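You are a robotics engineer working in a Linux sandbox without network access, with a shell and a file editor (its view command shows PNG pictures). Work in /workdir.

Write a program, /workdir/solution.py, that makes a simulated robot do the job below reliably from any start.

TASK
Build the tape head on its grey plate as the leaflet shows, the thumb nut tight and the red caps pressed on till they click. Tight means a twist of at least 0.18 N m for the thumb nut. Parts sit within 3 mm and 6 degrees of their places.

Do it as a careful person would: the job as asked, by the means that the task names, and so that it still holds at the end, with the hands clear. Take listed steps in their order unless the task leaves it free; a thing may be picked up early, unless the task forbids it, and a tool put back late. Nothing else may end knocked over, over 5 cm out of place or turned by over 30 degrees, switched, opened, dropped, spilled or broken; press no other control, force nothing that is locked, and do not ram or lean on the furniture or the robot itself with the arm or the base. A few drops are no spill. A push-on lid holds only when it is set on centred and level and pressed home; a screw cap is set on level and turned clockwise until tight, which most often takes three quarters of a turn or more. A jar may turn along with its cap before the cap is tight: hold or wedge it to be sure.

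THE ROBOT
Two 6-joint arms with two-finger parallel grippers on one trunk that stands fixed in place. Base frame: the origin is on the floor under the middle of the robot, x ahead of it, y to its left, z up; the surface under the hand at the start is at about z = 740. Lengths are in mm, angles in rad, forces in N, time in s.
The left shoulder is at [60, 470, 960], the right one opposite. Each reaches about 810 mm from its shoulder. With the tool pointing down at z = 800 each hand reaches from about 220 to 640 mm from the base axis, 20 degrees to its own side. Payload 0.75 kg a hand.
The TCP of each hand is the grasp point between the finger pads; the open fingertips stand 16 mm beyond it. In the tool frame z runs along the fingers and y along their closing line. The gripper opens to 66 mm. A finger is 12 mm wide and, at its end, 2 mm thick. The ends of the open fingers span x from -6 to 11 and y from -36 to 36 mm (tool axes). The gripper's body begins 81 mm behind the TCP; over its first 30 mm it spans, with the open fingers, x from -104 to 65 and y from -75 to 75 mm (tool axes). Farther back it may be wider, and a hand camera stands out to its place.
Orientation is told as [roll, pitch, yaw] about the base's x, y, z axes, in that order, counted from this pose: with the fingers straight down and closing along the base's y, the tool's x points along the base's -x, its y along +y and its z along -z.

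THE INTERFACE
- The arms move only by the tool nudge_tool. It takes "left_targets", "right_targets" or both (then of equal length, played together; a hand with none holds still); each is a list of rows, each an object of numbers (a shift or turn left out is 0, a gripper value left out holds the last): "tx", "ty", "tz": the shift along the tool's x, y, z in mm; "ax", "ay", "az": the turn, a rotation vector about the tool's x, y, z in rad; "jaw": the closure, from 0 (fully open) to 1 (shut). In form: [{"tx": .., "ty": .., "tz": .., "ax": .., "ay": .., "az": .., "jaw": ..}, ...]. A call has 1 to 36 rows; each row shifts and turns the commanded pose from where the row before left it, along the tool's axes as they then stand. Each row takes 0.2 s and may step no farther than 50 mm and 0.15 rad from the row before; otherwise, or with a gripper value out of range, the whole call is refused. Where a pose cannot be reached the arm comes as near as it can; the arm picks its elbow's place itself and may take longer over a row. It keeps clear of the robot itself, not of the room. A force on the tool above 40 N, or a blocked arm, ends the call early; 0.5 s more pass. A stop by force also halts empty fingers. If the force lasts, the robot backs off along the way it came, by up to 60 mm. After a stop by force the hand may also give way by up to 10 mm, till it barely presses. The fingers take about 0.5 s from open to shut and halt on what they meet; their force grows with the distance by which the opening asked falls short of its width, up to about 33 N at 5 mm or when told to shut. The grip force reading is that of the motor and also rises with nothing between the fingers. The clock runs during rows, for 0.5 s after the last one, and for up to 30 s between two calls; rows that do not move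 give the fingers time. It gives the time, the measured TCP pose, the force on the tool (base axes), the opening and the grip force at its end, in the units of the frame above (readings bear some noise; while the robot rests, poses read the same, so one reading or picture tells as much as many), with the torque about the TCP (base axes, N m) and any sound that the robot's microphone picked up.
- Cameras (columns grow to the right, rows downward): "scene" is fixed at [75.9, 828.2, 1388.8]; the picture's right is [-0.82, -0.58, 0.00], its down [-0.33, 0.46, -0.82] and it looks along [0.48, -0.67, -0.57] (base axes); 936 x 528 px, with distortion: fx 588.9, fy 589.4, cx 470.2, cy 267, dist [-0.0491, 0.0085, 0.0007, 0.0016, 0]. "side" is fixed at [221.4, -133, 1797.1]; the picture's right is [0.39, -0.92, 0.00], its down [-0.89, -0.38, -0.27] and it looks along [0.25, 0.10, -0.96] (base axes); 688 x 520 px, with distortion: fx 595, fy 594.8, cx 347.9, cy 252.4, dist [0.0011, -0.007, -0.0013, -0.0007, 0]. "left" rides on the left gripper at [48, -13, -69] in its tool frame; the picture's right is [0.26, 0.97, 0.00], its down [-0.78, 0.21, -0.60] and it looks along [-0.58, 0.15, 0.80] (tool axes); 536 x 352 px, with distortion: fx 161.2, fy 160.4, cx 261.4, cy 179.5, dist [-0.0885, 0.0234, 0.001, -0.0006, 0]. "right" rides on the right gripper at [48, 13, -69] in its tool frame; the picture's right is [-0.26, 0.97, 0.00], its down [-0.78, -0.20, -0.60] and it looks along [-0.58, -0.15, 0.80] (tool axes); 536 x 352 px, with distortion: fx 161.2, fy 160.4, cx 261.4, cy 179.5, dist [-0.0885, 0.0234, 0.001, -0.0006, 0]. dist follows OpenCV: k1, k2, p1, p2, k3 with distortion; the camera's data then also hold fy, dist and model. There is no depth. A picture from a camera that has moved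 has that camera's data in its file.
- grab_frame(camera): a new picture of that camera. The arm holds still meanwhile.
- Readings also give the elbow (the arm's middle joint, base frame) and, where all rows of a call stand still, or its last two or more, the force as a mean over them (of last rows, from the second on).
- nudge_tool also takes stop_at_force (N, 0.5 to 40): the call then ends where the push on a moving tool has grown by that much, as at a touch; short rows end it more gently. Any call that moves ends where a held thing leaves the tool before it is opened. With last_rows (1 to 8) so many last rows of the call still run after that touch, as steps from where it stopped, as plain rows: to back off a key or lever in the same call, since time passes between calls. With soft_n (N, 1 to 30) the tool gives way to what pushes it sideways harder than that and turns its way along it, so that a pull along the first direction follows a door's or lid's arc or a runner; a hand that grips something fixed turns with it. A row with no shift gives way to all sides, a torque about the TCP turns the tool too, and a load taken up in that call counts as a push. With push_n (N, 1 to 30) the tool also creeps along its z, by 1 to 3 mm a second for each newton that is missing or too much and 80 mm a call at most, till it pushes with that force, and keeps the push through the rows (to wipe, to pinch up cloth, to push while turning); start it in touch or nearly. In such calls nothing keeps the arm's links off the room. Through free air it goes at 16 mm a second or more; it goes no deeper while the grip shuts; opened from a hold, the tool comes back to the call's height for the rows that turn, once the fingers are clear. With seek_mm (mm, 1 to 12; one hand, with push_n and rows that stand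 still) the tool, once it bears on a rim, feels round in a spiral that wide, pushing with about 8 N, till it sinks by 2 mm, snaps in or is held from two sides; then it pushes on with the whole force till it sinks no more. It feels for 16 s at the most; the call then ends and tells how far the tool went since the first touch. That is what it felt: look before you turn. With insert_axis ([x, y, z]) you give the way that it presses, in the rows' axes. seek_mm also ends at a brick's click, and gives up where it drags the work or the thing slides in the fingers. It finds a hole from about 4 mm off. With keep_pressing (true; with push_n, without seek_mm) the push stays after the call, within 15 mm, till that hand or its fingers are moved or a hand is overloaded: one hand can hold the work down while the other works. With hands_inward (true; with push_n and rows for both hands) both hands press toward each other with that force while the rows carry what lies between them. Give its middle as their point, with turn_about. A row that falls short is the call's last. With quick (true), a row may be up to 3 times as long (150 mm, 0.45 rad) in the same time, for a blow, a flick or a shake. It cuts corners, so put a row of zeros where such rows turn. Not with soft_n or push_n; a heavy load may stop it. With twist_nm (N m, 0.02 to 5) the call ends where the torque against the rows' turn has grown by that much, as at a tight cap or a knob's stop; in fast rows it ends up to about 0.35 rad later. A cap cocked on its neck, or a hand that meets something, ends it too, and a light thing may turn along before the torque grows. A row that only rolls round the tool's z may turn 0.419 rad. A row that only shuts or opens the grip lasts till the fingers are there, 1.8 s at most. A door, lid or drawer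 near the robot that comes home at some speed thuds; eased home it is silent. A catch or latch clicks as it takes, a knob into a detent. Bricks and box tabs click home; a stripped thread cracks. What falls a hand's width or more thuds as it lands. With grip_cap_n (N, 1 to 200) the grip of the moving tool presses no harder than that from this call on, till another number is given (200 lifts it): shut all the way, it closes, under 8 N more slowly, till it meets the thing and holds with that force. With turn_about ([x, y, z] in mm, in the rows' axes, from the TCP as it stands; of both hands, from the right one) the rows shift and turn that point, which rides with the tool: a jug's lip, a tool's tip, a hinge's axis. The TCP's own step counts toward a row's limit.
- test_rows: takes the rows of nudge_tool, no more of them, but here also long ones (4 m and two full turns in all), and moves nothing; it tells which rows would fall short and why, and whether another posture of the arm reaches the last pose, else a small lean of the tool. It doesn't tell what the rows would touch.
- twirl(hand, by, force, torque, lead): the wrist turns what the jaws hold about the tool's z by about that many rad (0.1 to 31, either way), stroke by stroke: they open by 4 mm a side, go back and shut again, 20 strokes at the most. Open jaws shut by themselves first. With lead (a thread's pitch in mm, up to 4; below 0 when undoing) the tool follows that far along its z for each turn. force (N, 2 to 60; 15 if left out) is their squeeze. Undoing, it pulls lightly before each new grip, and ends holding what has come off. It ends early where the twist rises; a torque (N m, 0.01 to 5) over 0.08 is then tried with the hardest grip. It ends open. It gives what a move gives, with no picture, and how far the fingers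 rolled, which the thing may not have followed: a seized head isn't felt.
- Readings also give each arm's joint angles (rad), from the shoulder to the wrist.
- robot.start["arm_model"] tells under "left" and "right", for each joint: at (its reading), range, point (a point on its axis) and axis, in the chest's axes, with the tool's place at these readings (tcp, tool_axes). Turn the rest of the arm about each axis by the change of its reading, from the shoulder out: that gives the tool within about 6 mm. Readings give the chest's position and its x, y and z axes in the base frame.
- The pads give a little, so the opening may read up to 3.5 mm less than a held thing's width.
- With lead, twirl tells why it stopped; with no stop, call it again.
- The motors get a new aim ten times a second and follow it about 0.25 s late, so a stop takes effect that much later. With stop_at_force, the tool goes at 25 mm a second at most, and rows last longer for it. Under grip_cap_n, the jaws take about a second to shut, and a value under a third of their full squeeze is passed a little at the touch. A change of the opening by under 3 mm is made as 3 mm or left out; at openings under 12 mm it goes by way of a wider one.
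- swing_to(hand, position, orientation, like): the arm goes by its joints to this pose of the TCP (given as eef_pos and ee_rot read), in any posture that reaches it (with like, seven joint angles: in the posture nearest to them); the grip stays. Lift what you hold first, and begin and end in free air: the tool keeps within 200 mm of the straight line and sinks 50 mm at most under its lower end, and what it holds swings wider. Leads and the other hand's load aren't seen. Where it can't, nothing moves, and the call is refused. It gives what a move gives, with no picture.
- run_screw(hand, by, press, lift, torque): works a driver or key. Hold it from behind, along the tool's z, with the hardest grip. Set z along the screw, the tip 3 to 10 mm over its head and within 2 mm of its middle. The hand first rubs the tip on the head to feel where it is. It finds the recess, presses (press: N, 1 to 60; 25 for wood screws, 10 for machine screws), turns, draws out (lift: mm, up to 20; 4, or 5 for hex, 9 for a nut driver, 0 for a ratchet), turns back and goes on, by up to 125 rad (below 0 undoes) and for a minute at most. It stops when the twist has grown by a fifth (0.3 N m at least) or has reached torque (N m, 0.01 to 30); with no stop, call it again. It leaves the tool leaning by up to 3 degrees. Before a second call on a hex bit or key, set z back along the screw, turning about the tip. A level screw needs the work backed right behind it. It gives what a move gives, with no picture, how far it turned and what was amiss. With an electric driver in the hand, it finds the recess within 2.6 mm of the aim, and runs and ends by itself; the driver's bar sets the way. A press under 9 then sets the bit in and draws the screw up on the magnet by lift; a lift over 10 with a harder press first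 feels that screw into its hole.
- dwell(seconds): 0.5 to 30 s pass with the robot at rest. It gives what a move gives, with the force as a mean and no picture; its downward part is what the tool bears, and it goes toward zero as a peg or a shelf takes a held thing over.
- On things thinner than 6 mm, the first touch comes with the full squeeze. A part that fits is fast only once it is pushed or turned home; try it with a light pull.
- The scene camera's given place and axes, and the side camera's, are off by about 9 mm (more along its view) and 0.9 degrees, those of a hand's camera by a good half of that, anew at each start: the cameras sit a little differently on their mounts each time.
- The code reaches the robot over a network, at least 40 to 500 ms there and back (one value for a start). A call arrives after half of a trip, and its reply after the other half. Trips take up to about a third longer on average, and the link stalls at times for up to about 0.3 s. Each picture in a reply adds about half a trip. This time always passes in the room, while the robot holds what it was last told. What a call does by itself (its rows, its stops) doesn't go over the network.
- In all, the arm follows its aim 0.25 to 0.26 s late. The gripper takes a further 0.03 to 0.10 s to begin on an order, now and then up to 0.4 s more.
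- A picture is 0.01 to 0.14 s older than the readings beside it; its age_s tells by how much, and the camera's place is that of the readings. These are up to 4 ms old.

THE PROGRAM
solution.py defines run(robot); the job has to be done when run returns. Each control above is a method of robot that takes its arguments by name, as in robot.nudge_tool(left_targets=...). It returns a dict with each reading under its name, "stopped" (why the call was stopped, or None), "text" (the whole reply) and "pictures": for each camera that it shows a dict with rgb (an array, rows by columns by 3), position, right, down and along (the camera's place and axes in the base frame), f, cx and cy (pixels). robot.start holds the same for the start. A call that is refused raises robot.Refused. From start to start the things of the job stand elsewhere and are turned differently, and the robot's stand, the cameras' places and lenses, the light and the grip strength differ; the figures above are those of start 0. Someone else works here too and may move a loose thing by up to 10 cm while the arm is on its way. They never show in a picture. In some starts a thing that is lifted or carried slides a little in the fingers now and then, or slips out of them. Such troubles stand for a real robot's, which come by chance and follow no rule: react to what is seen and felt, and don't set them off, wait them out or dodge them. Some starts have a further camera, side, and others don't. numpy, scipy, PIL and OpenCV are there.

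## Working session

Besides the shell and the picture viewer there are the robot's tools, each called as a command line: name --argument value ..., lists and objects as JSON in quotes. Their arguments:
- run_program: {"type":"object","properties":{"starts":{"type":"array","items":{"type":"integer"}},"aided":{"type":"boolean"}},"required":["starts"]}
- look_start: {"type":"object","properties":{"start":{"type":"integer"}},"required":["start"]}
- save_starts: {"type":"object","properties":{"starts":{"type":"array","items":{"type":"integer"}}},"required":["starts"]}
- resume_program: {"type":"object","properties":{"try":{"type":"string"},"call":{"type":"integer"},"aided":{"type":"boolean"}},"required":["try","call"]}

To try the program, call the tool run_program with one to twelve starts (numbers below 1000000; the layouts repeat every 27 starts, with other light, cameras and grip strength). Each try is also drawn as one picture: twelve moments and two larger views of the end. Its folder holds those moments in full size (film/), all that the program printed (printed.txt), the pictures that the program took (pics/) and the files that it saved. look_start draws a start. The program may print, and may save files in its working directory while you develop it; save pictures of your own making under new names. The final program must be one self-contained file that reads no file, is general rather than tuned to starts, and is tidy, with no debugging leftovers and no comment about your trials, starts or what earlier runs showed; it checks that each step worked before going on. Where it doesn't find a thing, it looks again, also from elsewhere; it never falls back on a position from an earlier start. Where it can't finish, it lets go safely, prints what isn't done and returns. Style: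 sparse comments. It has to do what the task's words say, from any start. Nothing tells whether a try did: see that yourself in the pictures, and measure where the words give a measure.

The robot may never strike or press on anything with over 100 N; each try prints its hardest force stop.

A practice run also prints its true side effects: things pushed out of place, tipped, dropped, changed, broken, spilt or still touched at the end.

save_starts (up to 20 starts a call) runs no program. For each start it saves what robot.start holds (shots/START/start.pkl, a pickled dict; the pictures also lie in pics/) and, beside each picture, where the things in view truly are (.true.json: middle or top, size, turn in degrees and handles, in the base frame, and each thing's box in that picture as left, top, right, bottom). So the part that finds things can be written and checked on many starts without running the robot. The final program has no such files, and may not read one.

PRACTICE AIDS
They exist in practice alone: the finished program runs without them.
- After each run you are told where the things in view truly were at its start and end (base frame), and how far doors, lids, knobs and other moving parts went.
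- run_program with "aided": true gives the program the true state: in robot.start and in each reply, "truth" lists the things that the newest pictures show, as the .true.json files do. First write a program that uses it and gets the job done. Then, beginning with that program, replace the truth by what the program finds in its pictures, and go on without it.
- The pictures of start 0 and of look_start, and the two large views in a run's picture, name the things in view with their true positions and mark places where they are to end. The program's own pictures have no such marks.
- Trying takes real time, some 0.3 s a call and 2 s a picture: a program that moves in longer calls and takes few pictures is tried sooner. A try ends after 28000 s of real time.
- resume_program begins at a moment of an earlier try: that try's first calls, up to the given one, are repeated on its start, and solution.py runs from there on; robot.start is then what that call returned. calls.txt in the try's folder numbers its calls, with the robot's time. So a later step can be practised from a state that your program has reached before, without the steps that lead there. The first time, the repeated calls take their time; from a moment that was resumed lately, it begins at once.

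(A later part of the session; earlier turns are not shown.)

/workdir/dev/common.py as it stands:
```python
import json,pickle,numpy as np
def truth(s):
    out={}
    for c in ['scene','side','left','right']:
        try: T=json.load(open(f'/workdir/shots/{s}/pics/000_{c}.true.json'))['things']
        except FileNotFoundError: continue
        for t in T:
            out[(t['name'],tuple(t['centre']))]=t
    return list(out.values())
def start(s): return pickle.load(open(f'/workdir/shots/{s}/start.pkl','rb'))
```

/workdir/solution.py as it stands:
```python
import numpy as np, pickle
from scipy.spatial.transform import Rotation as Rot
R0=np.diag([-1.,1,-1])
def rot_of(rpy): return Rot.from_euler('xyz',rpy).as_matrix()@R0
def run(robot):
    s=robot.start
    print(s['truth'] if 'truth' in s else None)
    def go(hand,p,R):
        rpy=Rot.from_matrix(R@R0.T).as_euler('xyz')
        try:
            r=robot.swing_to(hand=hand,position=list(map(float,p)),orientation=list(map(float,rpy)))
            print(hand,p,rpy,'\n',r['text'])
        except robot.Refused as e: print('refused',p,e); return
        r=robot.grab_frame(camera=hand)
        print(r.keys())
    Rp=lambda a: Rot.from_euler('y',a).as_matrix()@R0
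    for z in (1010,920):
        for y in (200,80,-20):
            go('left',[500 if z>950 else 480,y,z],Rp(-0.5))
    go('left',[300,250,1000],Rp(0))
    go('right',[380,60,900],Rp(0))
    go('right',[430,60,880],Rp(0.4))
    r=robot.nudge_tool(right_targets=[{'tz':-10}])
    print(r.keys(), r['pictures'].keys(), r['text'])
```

View /workdir/v/a.png

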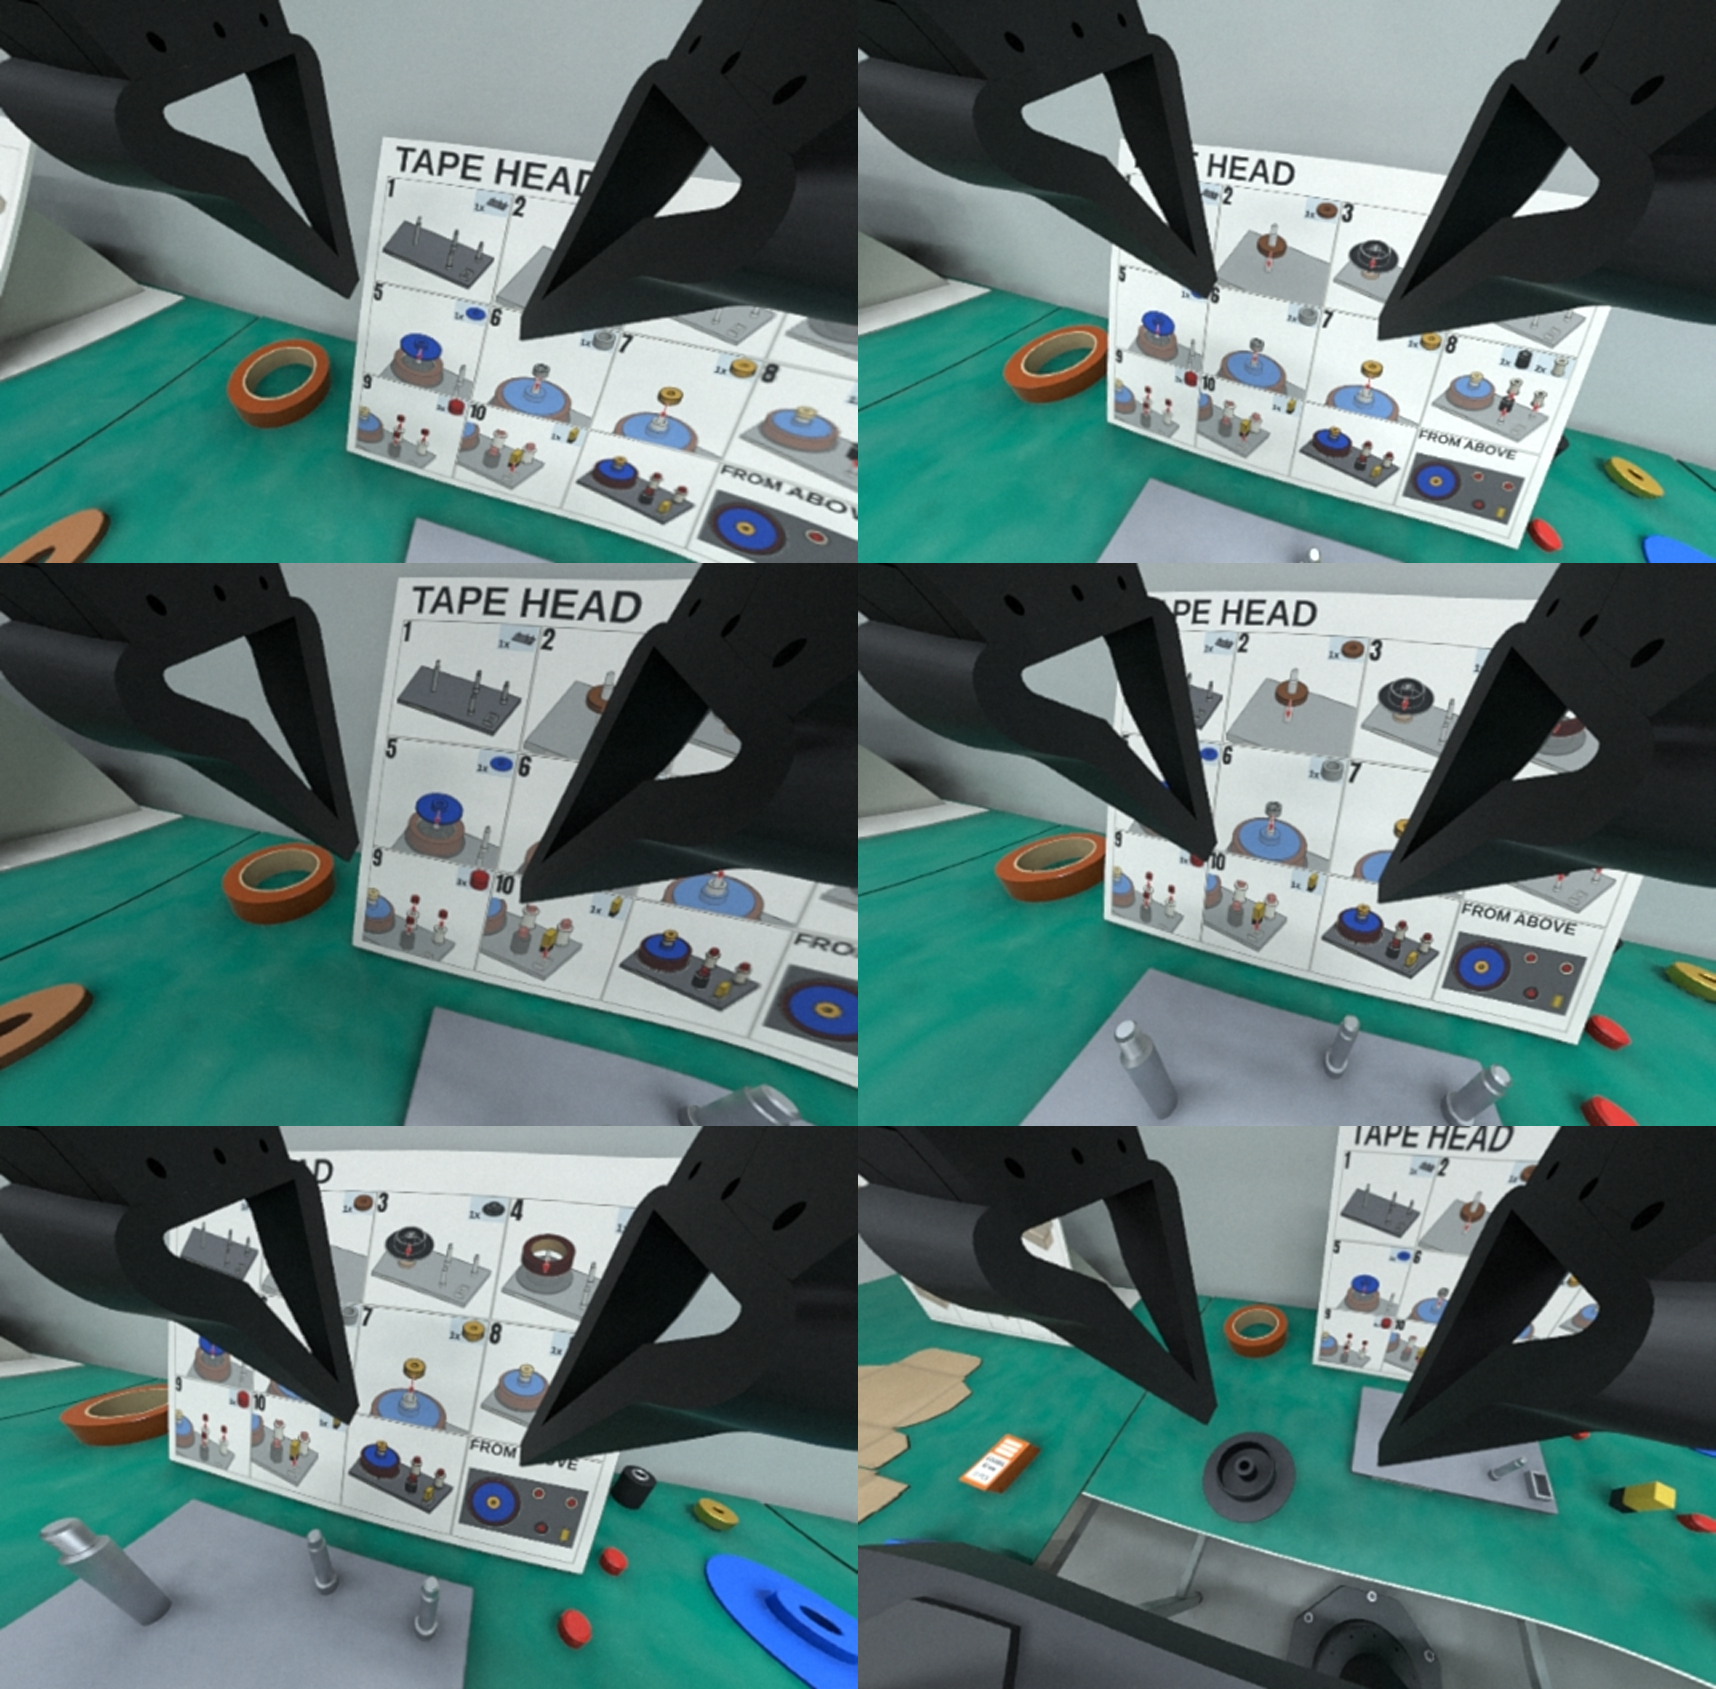

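```bash
cd /workdir/dev; cat >> common.py <<'E'
import cv2
def project(pic,P):
    P=np.asarray(P,float); d=P-np.asarray(pic['position'])
    x=d@np.asarray(pic['right']); y=d@np.asarray(pic['down']); z=d@np.asarray(pic['along'])
    x=x/z;y=y/z; r2=x*x+y*y; k1,k2,p1,p2,k3=pic['dist']
    k=1+k1*r2+k2*r2*r2+k3*r2**3
    return np.stack([pic['f']*(x*k+2*p1*x*y+p2*(r2+2*x*x))+pic['cx'],pic['fy']*(y*k+p1*(r2+2*y*y)+2*p2*x*y)+pic['cy']],-1)
def ortho(pic,o,u,v,w,h):
    jj,ii=np.meshgrid(np.arange(w),np.arange(h))
    P=np.asarray(o,float)+jj[...,None]*np.asarray(u,float)+ii[...,None]*np.asarray(v,float)
    m=project(pic,P).astype(np.float32)
    return cv2.remap(pic['rgb'],m[...,0],m[...,1],cv2.INTER_CUBIC)
def save(n,im): cv2.imwrite('/workdir/v/'+n+'.png',im[...,::-1])
def montage(ims,n):
    ims=list(ims)
    while len(ims)%n: ims.append(np.zeros_like(ims[0]))
    return np.vstack([np.hstack(ims[i:i+n]) for i in range(0,len(ims),n)])
def load(path):
    p=json.load(open(path+'.json')); p={k:(np.array(v) if isinstance(v,list) else v) for k,v in p.items()}
    p['rgb']=cv2.imread(path+'.png')[...,::-1].copy(); return p
E
python3 -c "
from common import *
ims=[]
for s in range(27):
    S=start(s)
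    im=S['pictures']['scene']['rgb']
    im=cv2.resize(im,(500,290),interpolation=cv2.INTER_AREA).copy(); cv2.putText(im,str(s),(5,25),0,1,(255,255,0),2); ims.append(im)
save('a',montage(ims,4))
ims=[]
for s in range(27):
    S=start(s)
    im=S['pictures']['left']['rgb'][::-1,::-1]
    im=cv2.resize(im,(500,320),interpolation=cv2.INTER_AREA).copy(); cv2.putText(im,str(s),(5,25),0,1,(255,255,0),2); ims.append(im)
save('b',montage(ims,4))
for s in range(40):
    S=start(s); print(s,[(c,p['rgb'].shape[:2],round(p['f']),round(p['dist'][0],2)) for c,p in S['pictures'].items()])
"
```

```text
0 [('scene', (528, 936), 589, np.float64(-0.05)), ('right', (352, 536), 161, np.float64(-0.09)), ('left', (352, 536), 161, np.float64(-0.09)), ('side', (520, 688), 595, np.float64(0.0))]
1 [('scene', (528, 936), 631, np.float64(-0.05)), ('right', (352, 536), 161, np.float64(-0.09)), ('left', (352, 536), 161, np.float64(-0.09)), ('side', (520, 688), 717, np.float64(0.0))]
2 [('scene', (528, 936), 675, np.float64(-0.05)), ('right', (352, 536), 161, np.float64(-0.09)), ('left', (352, 536), 161, np.float64(-0.09)), ('side', (520, 688), 534, np.float64(0.0))]
3 [('scene', (528, 936), 511, np.float64(-0.05)), ('right', (352, 536), 161, np.float64(-0.09)), ('left', (352, 536), 161, np.float64(-0.09)), ('side', (520, 688), 693, np.float64(0.0))]
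4 [('scene', (528, 936), 582, np.float64(-0.05)), ('right', (352, 536), 161, np.float64(-0.09)), ('left', (352, 536), 161, np.float64(-0.09)), ('side', (520, 688), 717, np.float64(0.0))]
5 [('scene', (528, 936), 679, np.float64(-0.05)), ('right', (352, 536), 161, np.float64(-0.09)), ('left', (352, 536), 161, np.float64(-0.09)), ('side', (520, 688), 685, np.float64(0.0))]
6 [('scene', (528, 936), 679, np.float64(-0.05)), ('right', (352, 536), 161, np.float64(-0.09)), ('left', (352, 536), 161, np.float64(-0.09)), ('side', (520, 688), 643, np.float64(0.0))]
7 [('scene', (528, 936), 602, np.float64(-0.05)), ('right', (352, 536), 161, np.float64(-0.09)), ('left', (352, 536), 161, np.float64(-0.09)), ('side', (520, 688), 511, np.float64(0.0))]
8 [('scene', (528, 936), 510, np.float64(-0.05)), ('right', (352, 536), 161, np.float64(-0.09)), ('left', (352, 536), 161, np.float64(-0.09)), ('side', (520, 688), 690, np.float64(0.0))]
9 [('scene', (528, 936), 665, np.float64(-0.05)), ('right', (352, 536), 161, np.float64(-0.09)), ('left', (352, 536), 161, np.float64(-0.09)), ('side', (520, 688), 655, np.float64(0.0))]
10 [('scene', (528, 936), 567, np.float64(-0.05)), ('right', (352, 536), 161, np.float64(-0.09)), ('left', (352, 536), 161, np.float64(-0.09)), ('side', (520, 688), 576, np.float64(0.0))]
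11 [('scene', (528, 936), 679, np.float64(-0.05)), ('right', (352, 536), 161, np.float64(-0.09)), ('left', (352, 536), 161, np.float64(-0.09)), ('side', (520, 688), 530, np.float64(0.0))]
12 [('scene', (528, 936), 665, np.float64(-0.05)), ('right', (352, 536), 161, np.float64(-0.09)), ('left', (352, 536), 161, np.float64(-0.09)), ('side', (520, 688), 717, np.float64(0.0))]
13 [('scene', (528, 936), 672, np.float64(-0.05)), ('right', (352, 536), 161, np.float64(-0.09)), ('left', (352, 536), 161, np.float64(-0.09)), ('side', (520, 688), 717, np.float64(0.0))]
14 [('scene', (528, 936), 679, np.float64(-0.05)), ('right', (352, 536), 161, np.float64(-0.09)), ('left', (352, 536), 161, np.float64(-0.09)), ('side', (520, 688), 717, np.float64(0.0))]
15 [('scene', (528, 936), 554, np.float64(-0.05)), ('right', (352, 536), 161, np.float64(-0.09)), ('left', (352, 536), 161, np.float64(-0.09)), ('side', (520, 688), 717, np.float64(0.0))]
16 [('scene', (528, 936), 516, np.float64(-0.05)), ('right', (352, 536), 161, np.float64(-0.09)), ('left', (352, 536), 161, np.float64(-0.09)), ('side', (520, 688), 717, np.float64(0.0))]
17 [('scene', (528, 936), 618, np.float64(-0.05)), ('right', (352, 536), 161, np.float64(-0.09)), ('left', (352, 536), 161, np.float64(-0.09)), ('side', (520, 688), 717, np.float64(0.0))]
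18 [('scene', (528, 936), 679, np.float64(-0.05)), ('right', (352, 536), 161, np.float64(-0.09)), ('left', (352, 536), 161, np.float64(-0.09)), ('side', (520, 688), 717, np.float64(0.0))]
19 [('scene', (528, 936), 587, np.float64(-0.05)), ('right', (352, 536), 161, np.float64(-0.09)), ('left', (352, 536), 161, np.float64(-0.09)), ('side', (520, 688), 717, np.float64(0.0))]
20 [('scene', (528, 936), 565, np.float64(-0.05)), ('right', (352, 536), 161, np.float64(-0.09)), ('left', (352, 536), 161, np.float64(-0.09)), ('side', (520, 688), 717, np.float64(0.0))]
21 [('scene', (528, 936), 679, np.float64(-0.05)), ('right', (352, 536), 161, np.float64(-0.09)), ('left', (352, 536), 161, np.float64(-0.09)), ('side', (520, 688), 717, np.float64(0.0))]
22 [('scene', (528, 936), 531, np.float64(-0.05)), ('right', (352, 536), 161, np.float64(-0.09)), ('left', (352, 536), 161, np.float64(-0.09)), ('side', (520, 688), 627, np.float64(0.0))]
23 [('scene', (528, 936), 671, np.float64(-0.05)), ('right', (352, 536), 161, np.float64(-0.09)), ('left', (352, 536), 161, np.float64(-0.09)), ('side', (520, 688), 641, np.float64(0.0))]
24 [('scene', (528, 936), 679, np.float64(-0.05)), ('right', (352, 536), 161, np.float64(-0.09)), ('left', (352, 536), 161, np.float64(-0.09)), ('side', (520, 688), 597, np.float64(0.0))]
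25 [('scene', (528, 936), 679, np.float64(-0.05)), ('right', (352, 536), 161, np.float64(-0.09)), ('left', (352, 536), 161, np.float64(-0.09)), ('side', (520, 688), 596, np.float64(0.0))]
26 [('scene', (528, 936), 679, np.float64(-0.05)), ('right', (352, 536), 161, np.float64(-0.09)), ('left', (352, 536), 161, np.float64(-0.09)), ('side', (520, 688), 477, np.float64(0.0))]
27 [('scene', (528, 936), 679, np.float64(-0.05)), ('right', (352, 536), 161, np.float64(-0.09)), ('left', (352, 536), 161, np.float64(-0.09)), ('side', (520, 688), 495, np.float64(0.0))]
28 [('scene', (528, 936), 667, np.float64(-0.05)), ('right', (352, 536), 161, np.float64(-0.09)), ('left', (352, 536), 161, np.float64(-0.09)), ('side', (520, 688), 634, np.float64(0.0))]
29 [('scene', (528, 936), 679, np.float64(-0.05)), ('right', (352, 536), 161, np.float64(-0.09)), ('left', (352, 536), 161, np.float64(-0.09)), ('side', (520, 688), 560, np.float64(0.0))]
30 [('scene', (528, 936), 679, np.float64(-0.05)), ('right', (352, 536), 161, np.float64(-0.09)), ('left', (352, 536), 161, np.float64(-0.09)), ('side', (520, 688), 630, np.float64(0.0))]
31 [('scene', (528, 936), 508, np.float64(-0.05)), ('right', (352, 536), 161, np.float64(-0.09)), ('left', (352, 536), 161, np.float64(-0.09)), ('side', (520, 688), 717, np.float64(0.0))]
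32 [('scene', (528, 936), 679, np.float64(-0.05)), ('right', (352, 536), 161, np.float64(-0.09)), ('left', (352, 536), 161, np.float64(-0.09)), ('side', (520, 688), 690, np.float64(0.0))]
33 [('scene', (528, 936), 669, np.float64(-0.05)), ('right', (352, 536), 161, np.float64(-0.09)), ('left', (352, 536), 161, np.float64(-0.09)), ('side', (520, 688), 578, np.float64(0.0))]
34 [('scene', (528, 936), 448, np.float64(-0.05)), ('right', (352, 536), 161, np.float64(-0.09)), ('left', (352, 536), 161, np.float64(-0.09)), ('side', (520, 688), 600, np.float64(0.0))]
35 [('scene', (528, 936), 679, np.float64(-0.05)), ('right', (352, 536), 161, np.float64(-0.09)), ('left', (352, 536), 161, np.float64(-0.09)), ('side', (520, 688), 684, np.float64(0.0))]
36 [('scene', (528, 936), 632, np.float64(-0.05)), ('right', (352, 536), 161, np.float64(-0.09)), ('left', (352, 536), 161, np.float64(-0.09)), ('side', (520, 688), 661, np.float64(0.0))]
37 [('scene', (528, 936), 679, np.float64(-0.05)), ('right', (352, 536), 161, np.float64(-0.09)), ('left', (352, 536), 161, np.float64(-0.09)), ('side', (520, 688), 717, np.float64(0.0))]
38 [('scene', (528, 936), 578, np.float64(-0.05)), ('right', (352, 536), 161, np.float64(-0.09)), ('left', (352, 536), 161, np.float64(-0.09)), ('side', (520, 688), 717, np.float64(0.0))]
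39 [('scene', (528, 936), 679, np.float64(-0.05)), ('right', (352, 536), 161, np.float64(-0.09)), ('left', (352, 536), 161, np.float64(-0.09)), ('side', (520, 688), 500, np.float64(0.0))]
```

View /workdir/v/a.png

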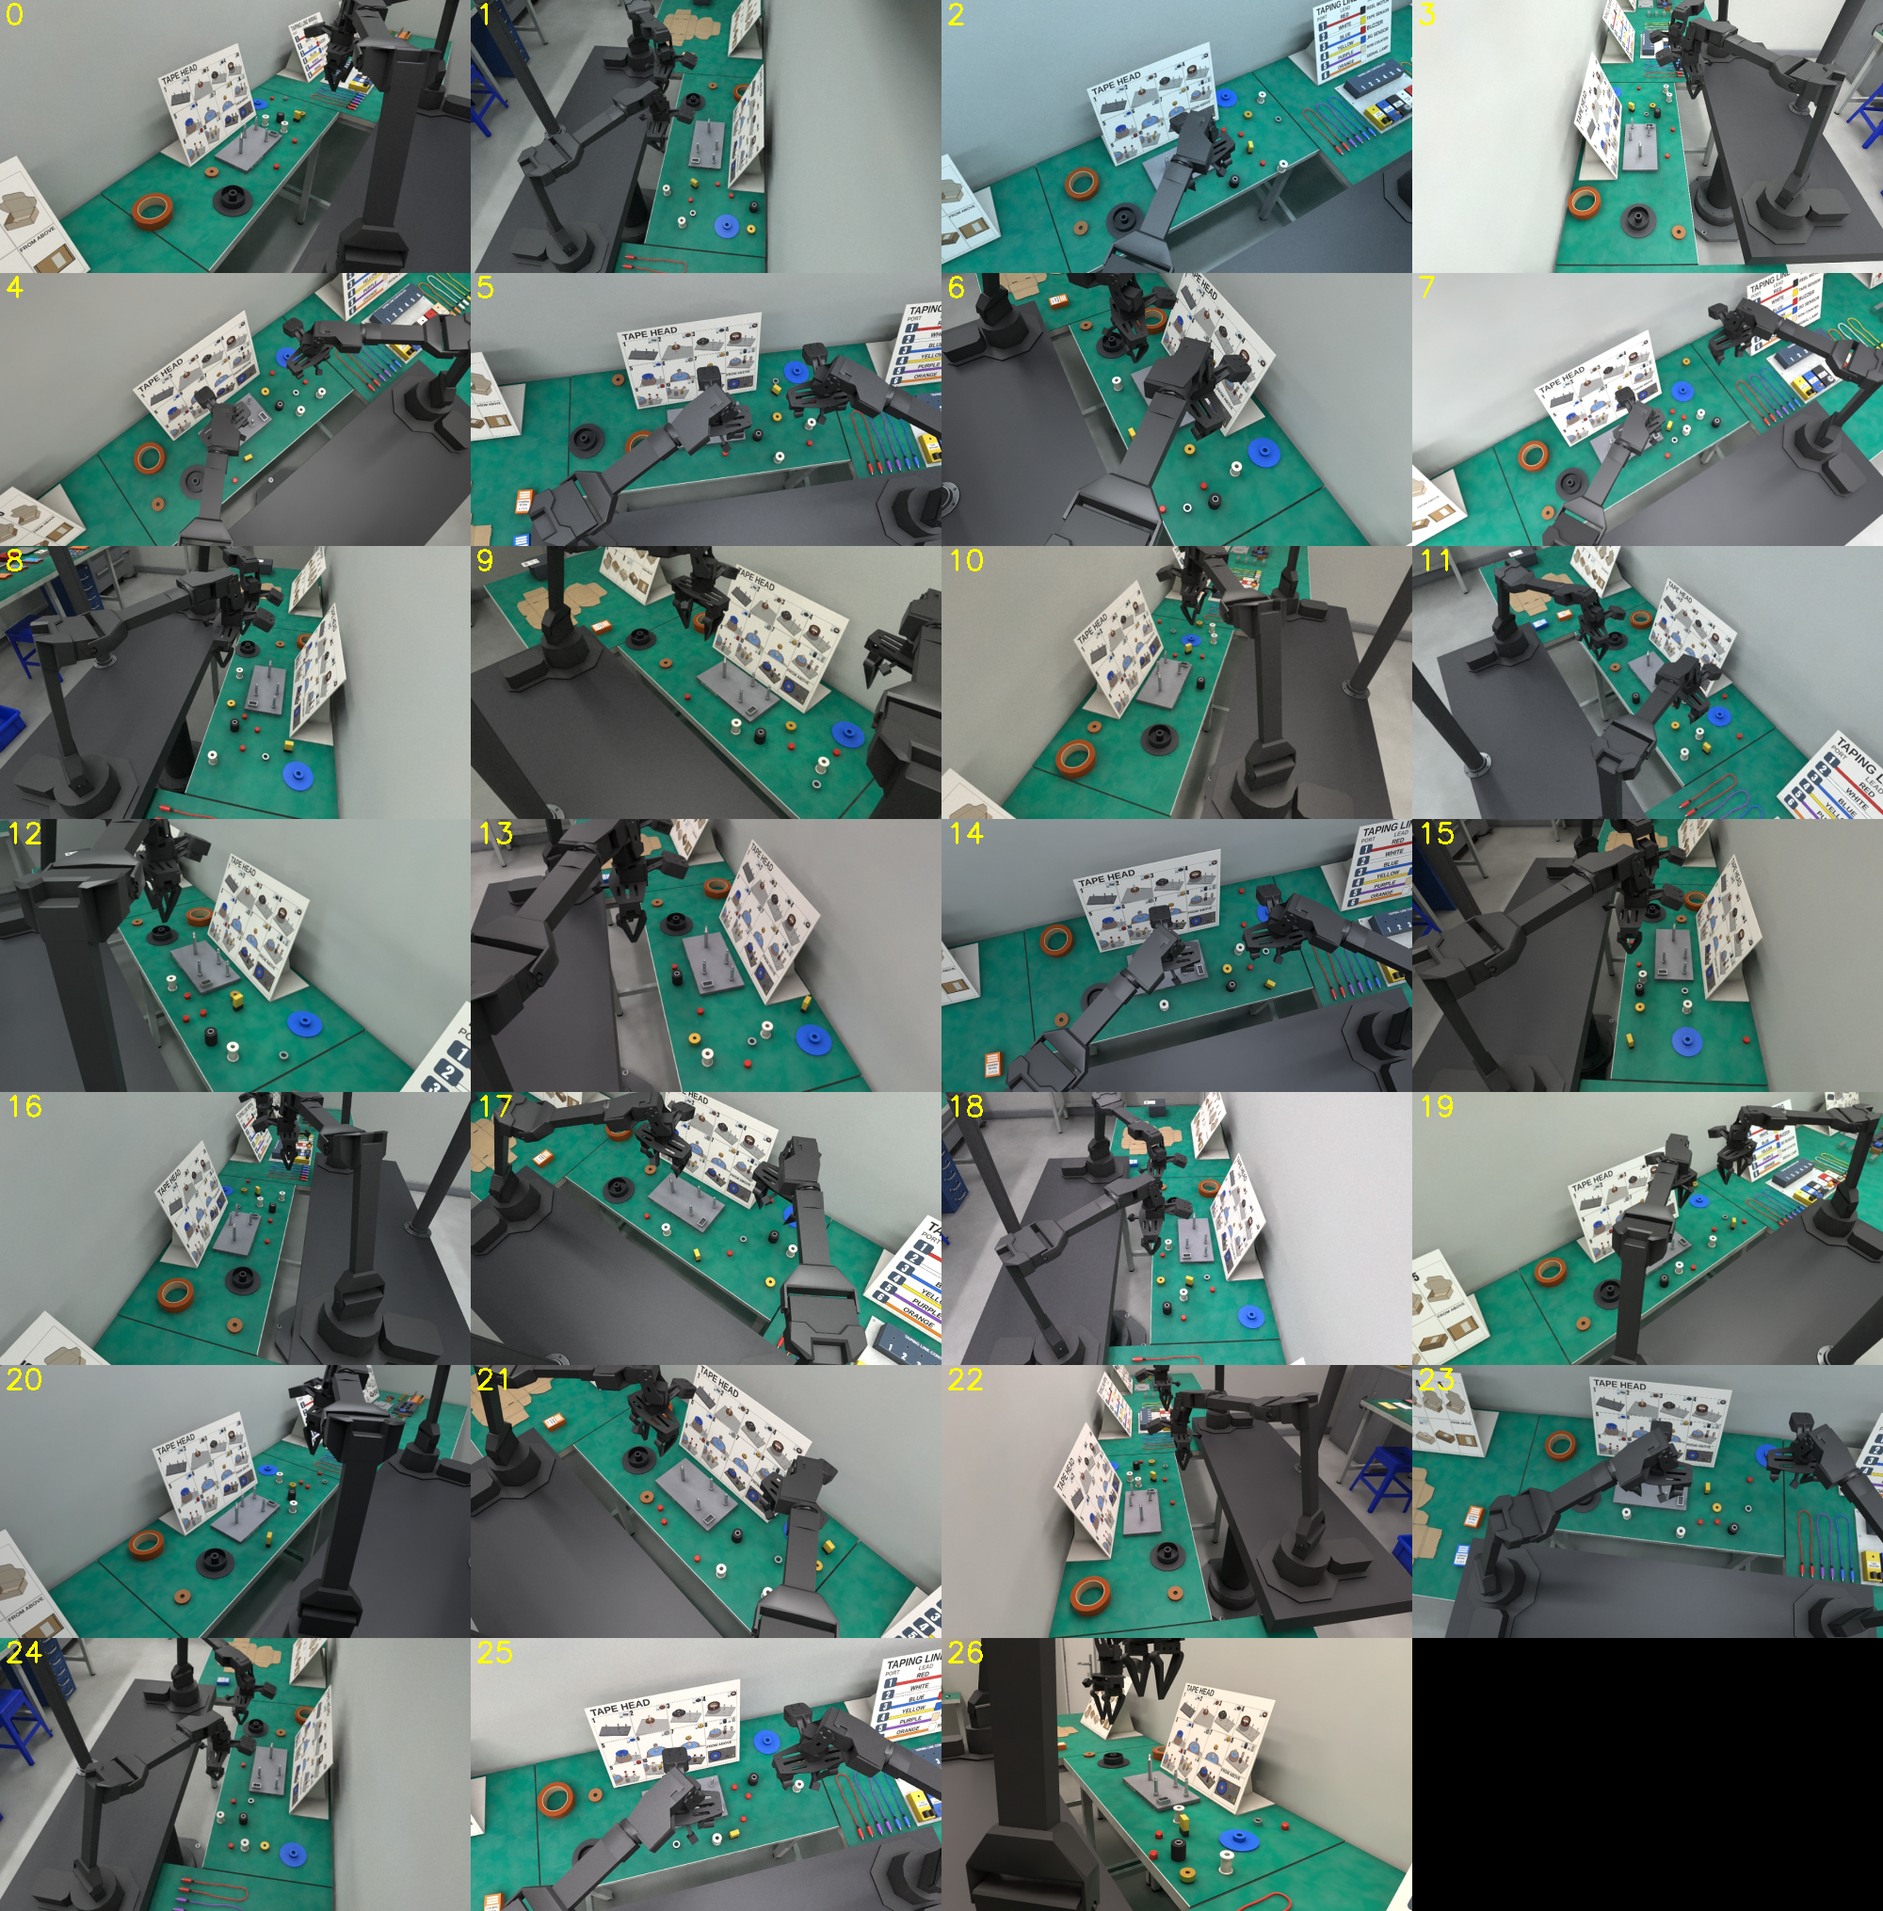

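View /workdir/v/b.png

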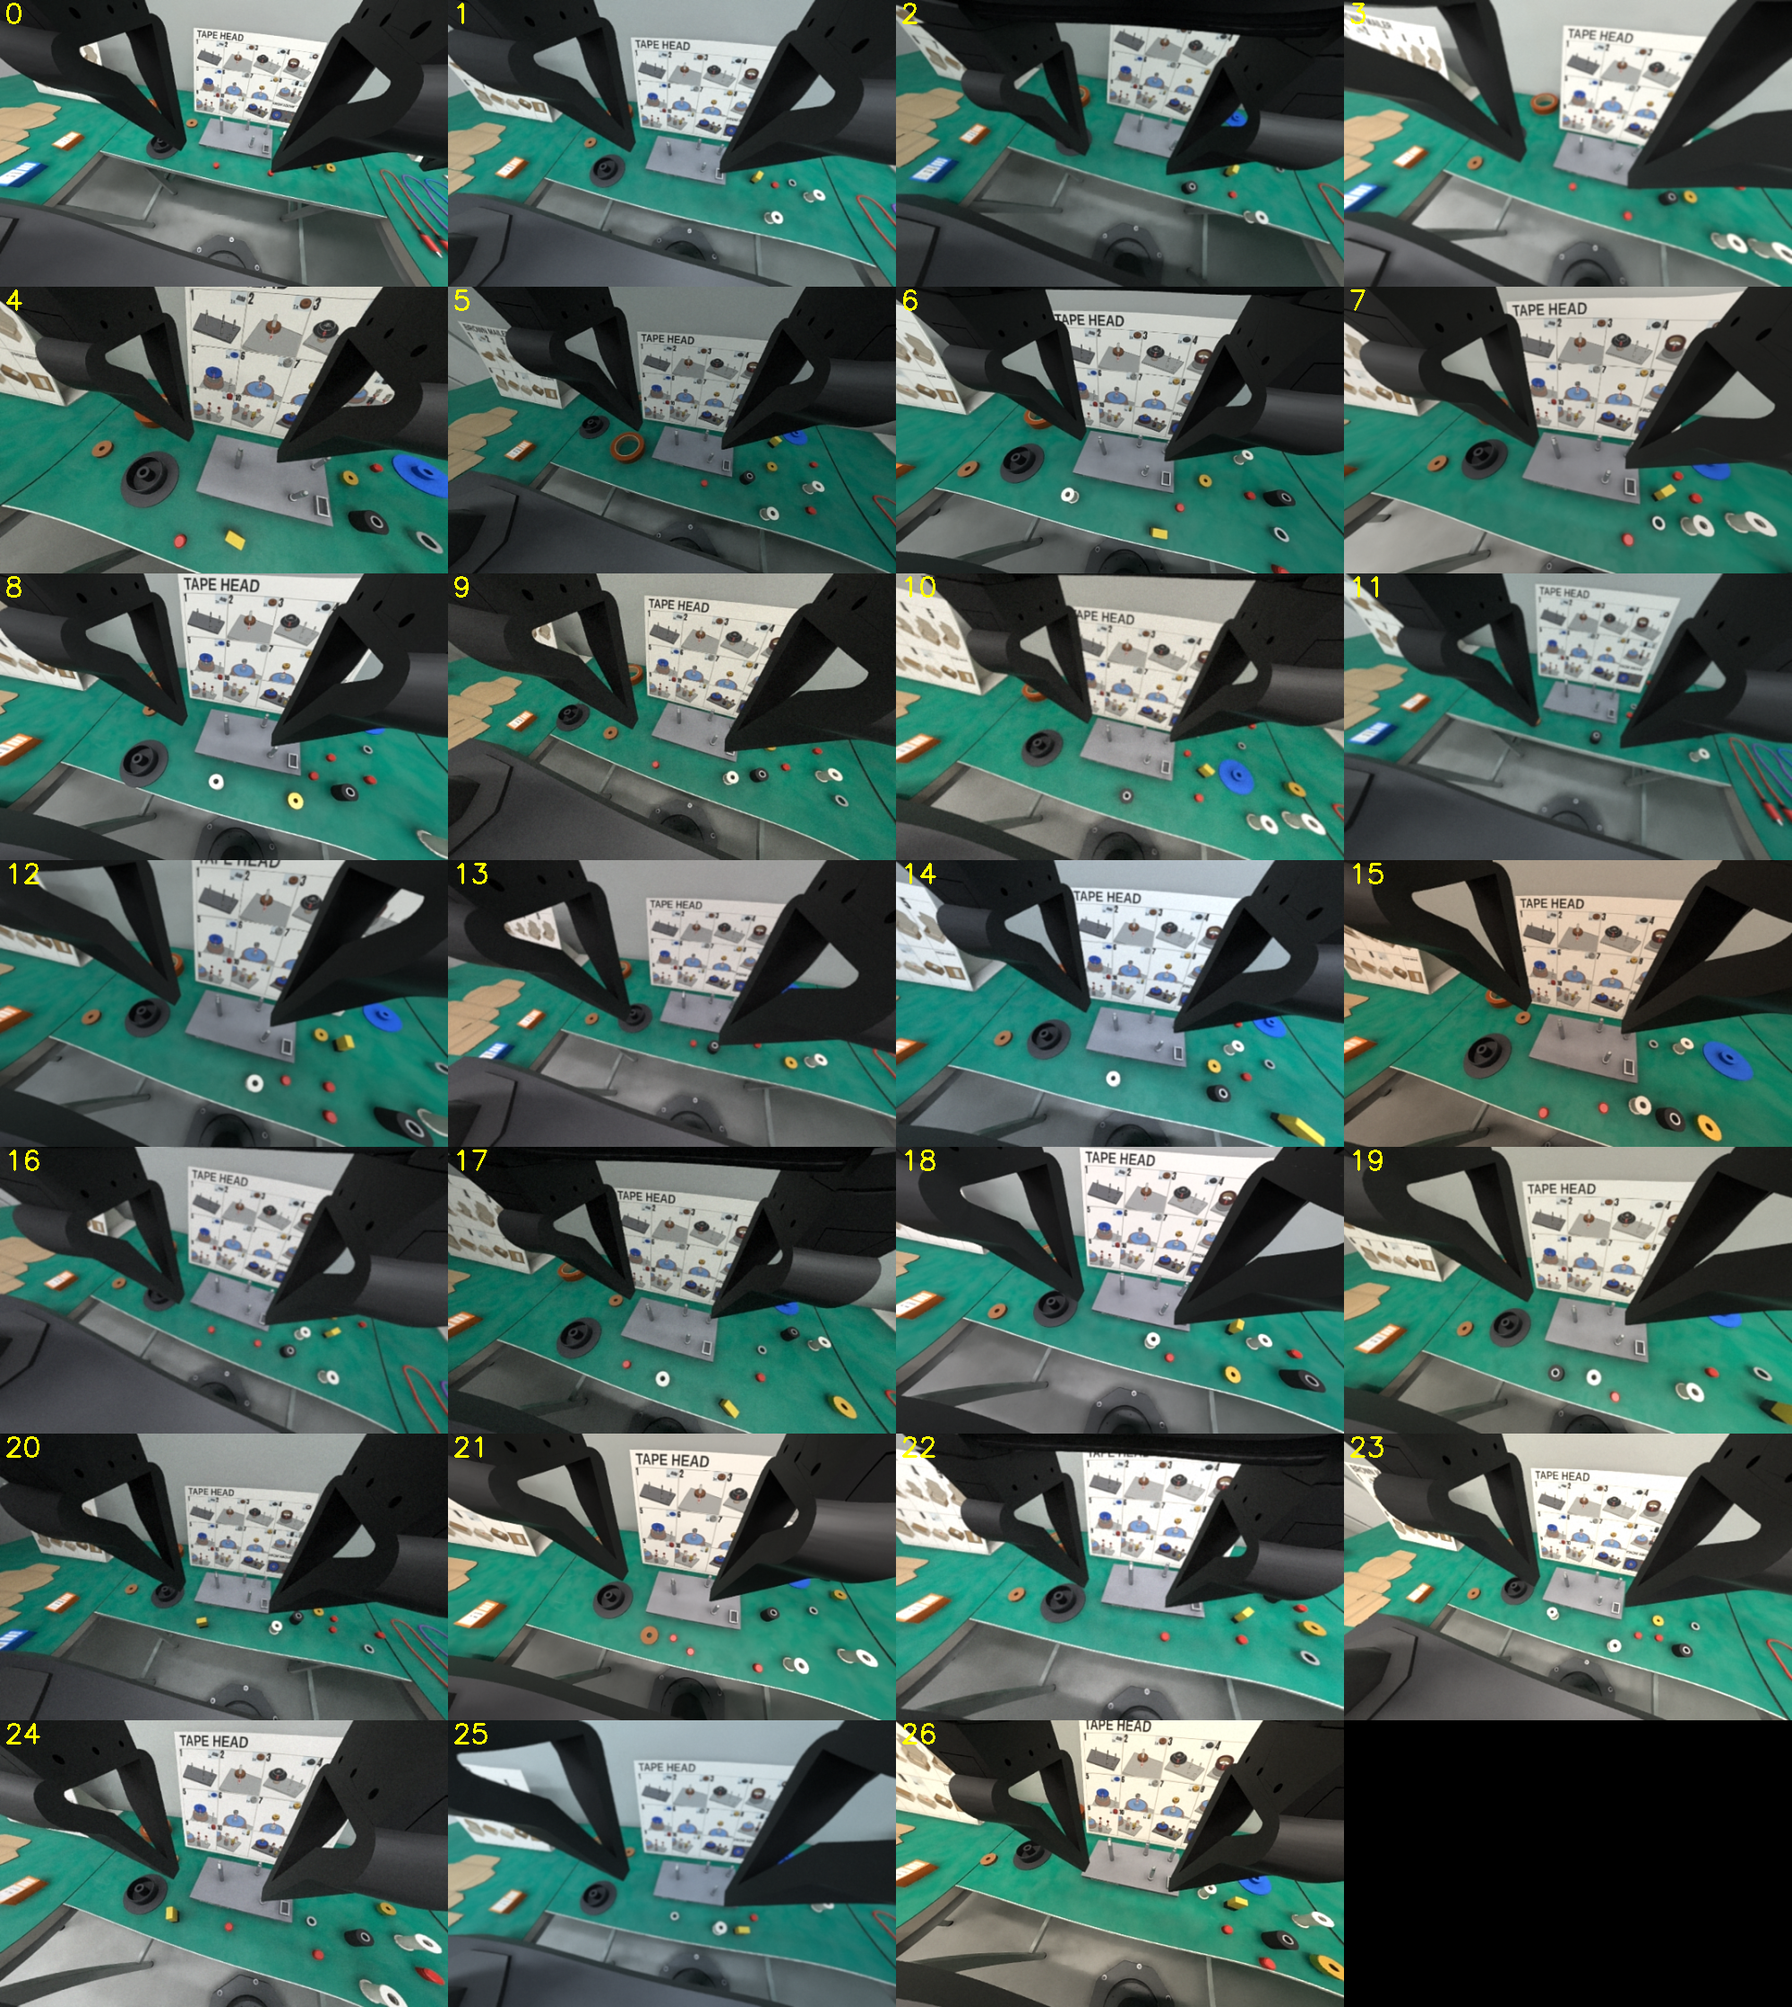

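```bash
cd /workdir/dev; cat > kin.py <<'E'
import numpy as np
from scipy.spatial.transform import Rotation as Rot
R0=np.diag([-1.,1,-1])
def rot_of(rpy): return Rot.from_euler('xyz',rpy).as_matrix()@R0
def rpy_of(R): return Rot.from_matrix(R@R0.T).as_euler('xyz')
def rv(v): return Rot.from_rotvec(v).as_matrix()
def lg(R): return Rot.from_matrix(R).as_rotvec()
def Rz(a): return rv([0,0,a])
def Ry(a): return rv([0,a,0])
def Rx(a): return rv([a,0,0])
SH={'left':np.array([60,470,960.]),'right':np.array([60,-470,960.])}
def pose(hand,p,tilt=0,spin=0):
    "tool leaning outward by tilt, turned about the vertical by spin from radial"
    d=np.array(p)-SH[hand]; a=np.arctan2(d[1],d[0])
    return Rz(a+spin)@Ry(-tilt)@R0
class Rec:
    def __init__(s,robot): s.r=robot; s.log=[('start',{},robot.start)]; s.start=robot.start; s.Refused=robot.Refused
    def __getattr__(s,n):
        def f(**k):
            try: r=getattr(s.r,n)(**k)
            except s.r.Refused as e:
                s.log.append((n,k,{'refused':str(e)})); print('refused',n,k,e); return None
            s.log.append((n,k,r)); return r
        return f
    def save(s):
        import pickle; pickle.dump(s.log,open('log.pkl','wb'))
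def swing(r,hand,p,R):
    return r.swing_to(hand=hand,position=[float(v) for v in p],orientation=[float(v) for v in rpy_of(R)])
E
cat > expA.py <<'E'
def run(robot):
    r=Rec(robot)
    p=[400,200,900]
    swing(r,'right',[300,-400,1000],pose('right',[300,-400,1000]))
    swing(r,'left',p,pose('left',p))
    r.dwell(seconds=1); r.dwell(seconds=3)
    for i in range(3): r.nudge_tool(left_targets=[{}])
    for ax,st in (('tx',1),('ty',1),('tz',1),('ax',.005),('ay',.005),('az',.005)):
        for sg,n in ((1,12),(-1,24),(1,12)):
            for i in range(n): r.nudge_tool(left_targets=[{ax:sg*st}])
    for ax in ('tx','ty','tz'):
        for sg in (1,-1,-1,1):
            r.nudge_tool(left_targets=[{ax:sg*30}]); r.dwell(seconds=0.5); r.dwell(seconds=2)
    for j in (0.1,0.2,0.3,0.5,0.7,0.8,0.9,1.0,0.5,0.0):
        r.nudge_tool(left_targets=[{'jaw':j}])
    r.save()
E
cat kin.py expA.py > ../solution.py
```

```text
(no output)
```

run_program --starts '[1,2]'

```text
start 1: the program ran to its end; ended at 419 s after 341 calls; force stops 0; side effects: none; picture: runs/005_start1/film.png
truly, at the start (base frame, mm): brake ring middle [421.0, 449.0, 745.0], turned -81.0 degrees; reel hub middle [337.0, 329.0, 757.0], turned 18.0 degrees; amber tape roll middle [585.0, 400.0, 755.0], turned 135.0 degrees; clamp disc middle [545.0, -284.0, 748.0], turned -162.0 degrees; spacer sleeve middle [414.0, -250.0, 746.0], turned -86.0 degrees; guide roller middle [300.0, -172.0, 759.0], turned 141.0 degrees; pinch roller middle [641.0, -206.0, 759.0], turned -102.0 degrees; guide roller middle [381.0, -296.0, 759.0], turned 91.0 degrees; felt wiper middle [405.0, -134.0, 763.0], turned 61.0 degrees; thumb nut middle [634.0, -291.0, 748.0], turned 90.0 degrees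; retaining cap middle [398.0, -197.0, 747.0], turned -82.0 degrees; retaining cap middle [496.0, -116.0, 747.0], turned -145.0 degrees; retaining cap middle [554.0, -161.0, 747.0], turned -21.0 degrees; tape head plate middle [435.0, 78.0, 789.0], turned -90.0 degrees; leaflet middle [611.0, 78.0, 883.0], turned -90.0 degrees; red plug middle [219.0, -434.0, 746.0], turned -90.0 degrees
truly, at the end (base frame, mm): brake ring middle [421.0, 449.0, 745.0], turned -81.0 degrees; reel hub middle [337.0, 329.0, 757.0], turned 18.0 degrees; amber tape roll middle [585.0, 400.0, 755.0], turned 135.0 degrees; clamp disc middle [545.0, -284.0, 748.0], turned -162.0 degrees; spacer sleeve middle [414.0, -250.0, 746.0], turned -86.0 degrees; guide roller middle [300.0, -172.0, 759.0], turned 141.0 degrees; pinch roller middle [641.0, -206.0, 759.0], turned -102.0 degrees; guide roller middle [381.0, -296.0, 759.0], turned 91.0 degrees; felt wiper middle [405.0, -134.0, 763.0], turned 61.0 degrees; thumb nut middle [634.0, -291.0, 748.0], turned 90.0 degrees; retaining cap middle [398.0, -197.0, 747.0], turned -82.0 degrees; retaining cap middle [496.0, -116.0, 747.0], turned -145.0 degrees; retaining cap middle [554.0, -161.0, 747.0], turned -21.0 degrees; tape head plate middle [435.0, 78.0, 789.0], turned -90.0 degrees; leaflet middle [611.0, 78.0, 883.0], turned -90.0 degrees; red lead middle [333.0, -450.0, 743.0]

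start 2: the program ran to its end; ended at 441 s after 341 calls; force stops 0; side effects: none; picture: runs/005_start2/film.png
truly, at the start (base frame, mm): brake ring middle [488.0, 466.0, 745.0], turned 30.0 degrees; reel hub middle [447.0, 334.0, 757.0], turned -170.0 degrees; amber tape roll middle [623.0, 412.0, 755.0], turned -120.0 degrees; clamp disc middle [714.0, -210.0, 748.0], turned -153.0 degrees; spacer sleeve middle [528.0, -325.0, 746.0], turned 75.0 degrees; guide roller middle [358.0, -209.0, 759.0], turned -100.0 degrees; pinch roller middle [390.0, -36.0, 759.0], turned 83.0 degrees; guide roller middle [637.0, -325.0, 759.0], turned 93.0 degrees; felt wiper middle [470.0, -153.0, 763.0], turned -113.0 degrees; thumb nut middle [598.0, -236.0, 748.0], turned -30.0 degrees; retaining cap middle [586.0, -119.0, 747.0], turned 169.0 degrees; retaining cap middle [405.0, -164.0, 747.0], turned 99.0 degrees; retaining cap middle [539.0, -165.0, 747.0], turned 80.0 degrees; blue plug middle [319.0, -596.0, 746.0], turned -90.0 degrees; blue plug middle [319.0, -564.0, 746.0], turned -90.0 degrees; blue lead middle [433.0, -580.0, 743.0]
truly, at the end (base frame, mm): brake ring middle [488.0, 466.0, 745.0], turned 30.0 degrees; reel hub middle [447.0, 334.0, 757.0], turned -170.0 degrees; amber tape roll middle [623.0, 412.0, 755.0], turned -120.0 degrees; clamp disc middle [714.0, -210.0, 748.0], turned -153.0 degrees; spacer sleeve middle [528.0, -325.0, 746.0], turned 75.0 degrees; guide roller middle [358.0, -209.0, 759.0], turned -100.0 degrees; pinch roller middle [390.0, -36.0, 759.0], turned 83.0 degrees; guide roller middle [637.0, -325.0, 759.0], turned 93.0 degrees; felt wiper middle [470.0, -153.0, 763.0], turned -113.0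 degrees; thumb nut middle [598.0, -236.0, 748.0], turned -30.0 degrees; retaining cap middle [586.0, -119.0, 747.0], turned 169.0 degrees; retaining cap middle [405.0, -164.0, 747.0], turned 99.0 degrees; retaining cap middle [539.0, -165.0, 747.0], turned 80.0 degrees; tape head plate middle [535.0, 78.0, 789.0], turned -90.0 degrees; red plug middle [319.0, -434.0, 746.0], turned -90.0 degrees; red plug middle [319.0, -466.0, 746.0], turned -90.0 degrees
```

```bash
ls /workdir/runs /workdir/runs/*
```

```text
/workdir/runs:
002_start1
004_start1
005_start1
005_start2

/workdir/runs/002_start1:
pics

/workdir/runs/004_start1:
calls.txt
film
film.png
pics
printed.txt
solution.py

/workdir/runs/005_start1:
calls.txt
film
film.png
log.pkl
pics
printed.txt
solution.py

/workdir/runs/005_start2:
calls.txt
film
film.png
log.pkl
pics
printed.txt
solution.py
```

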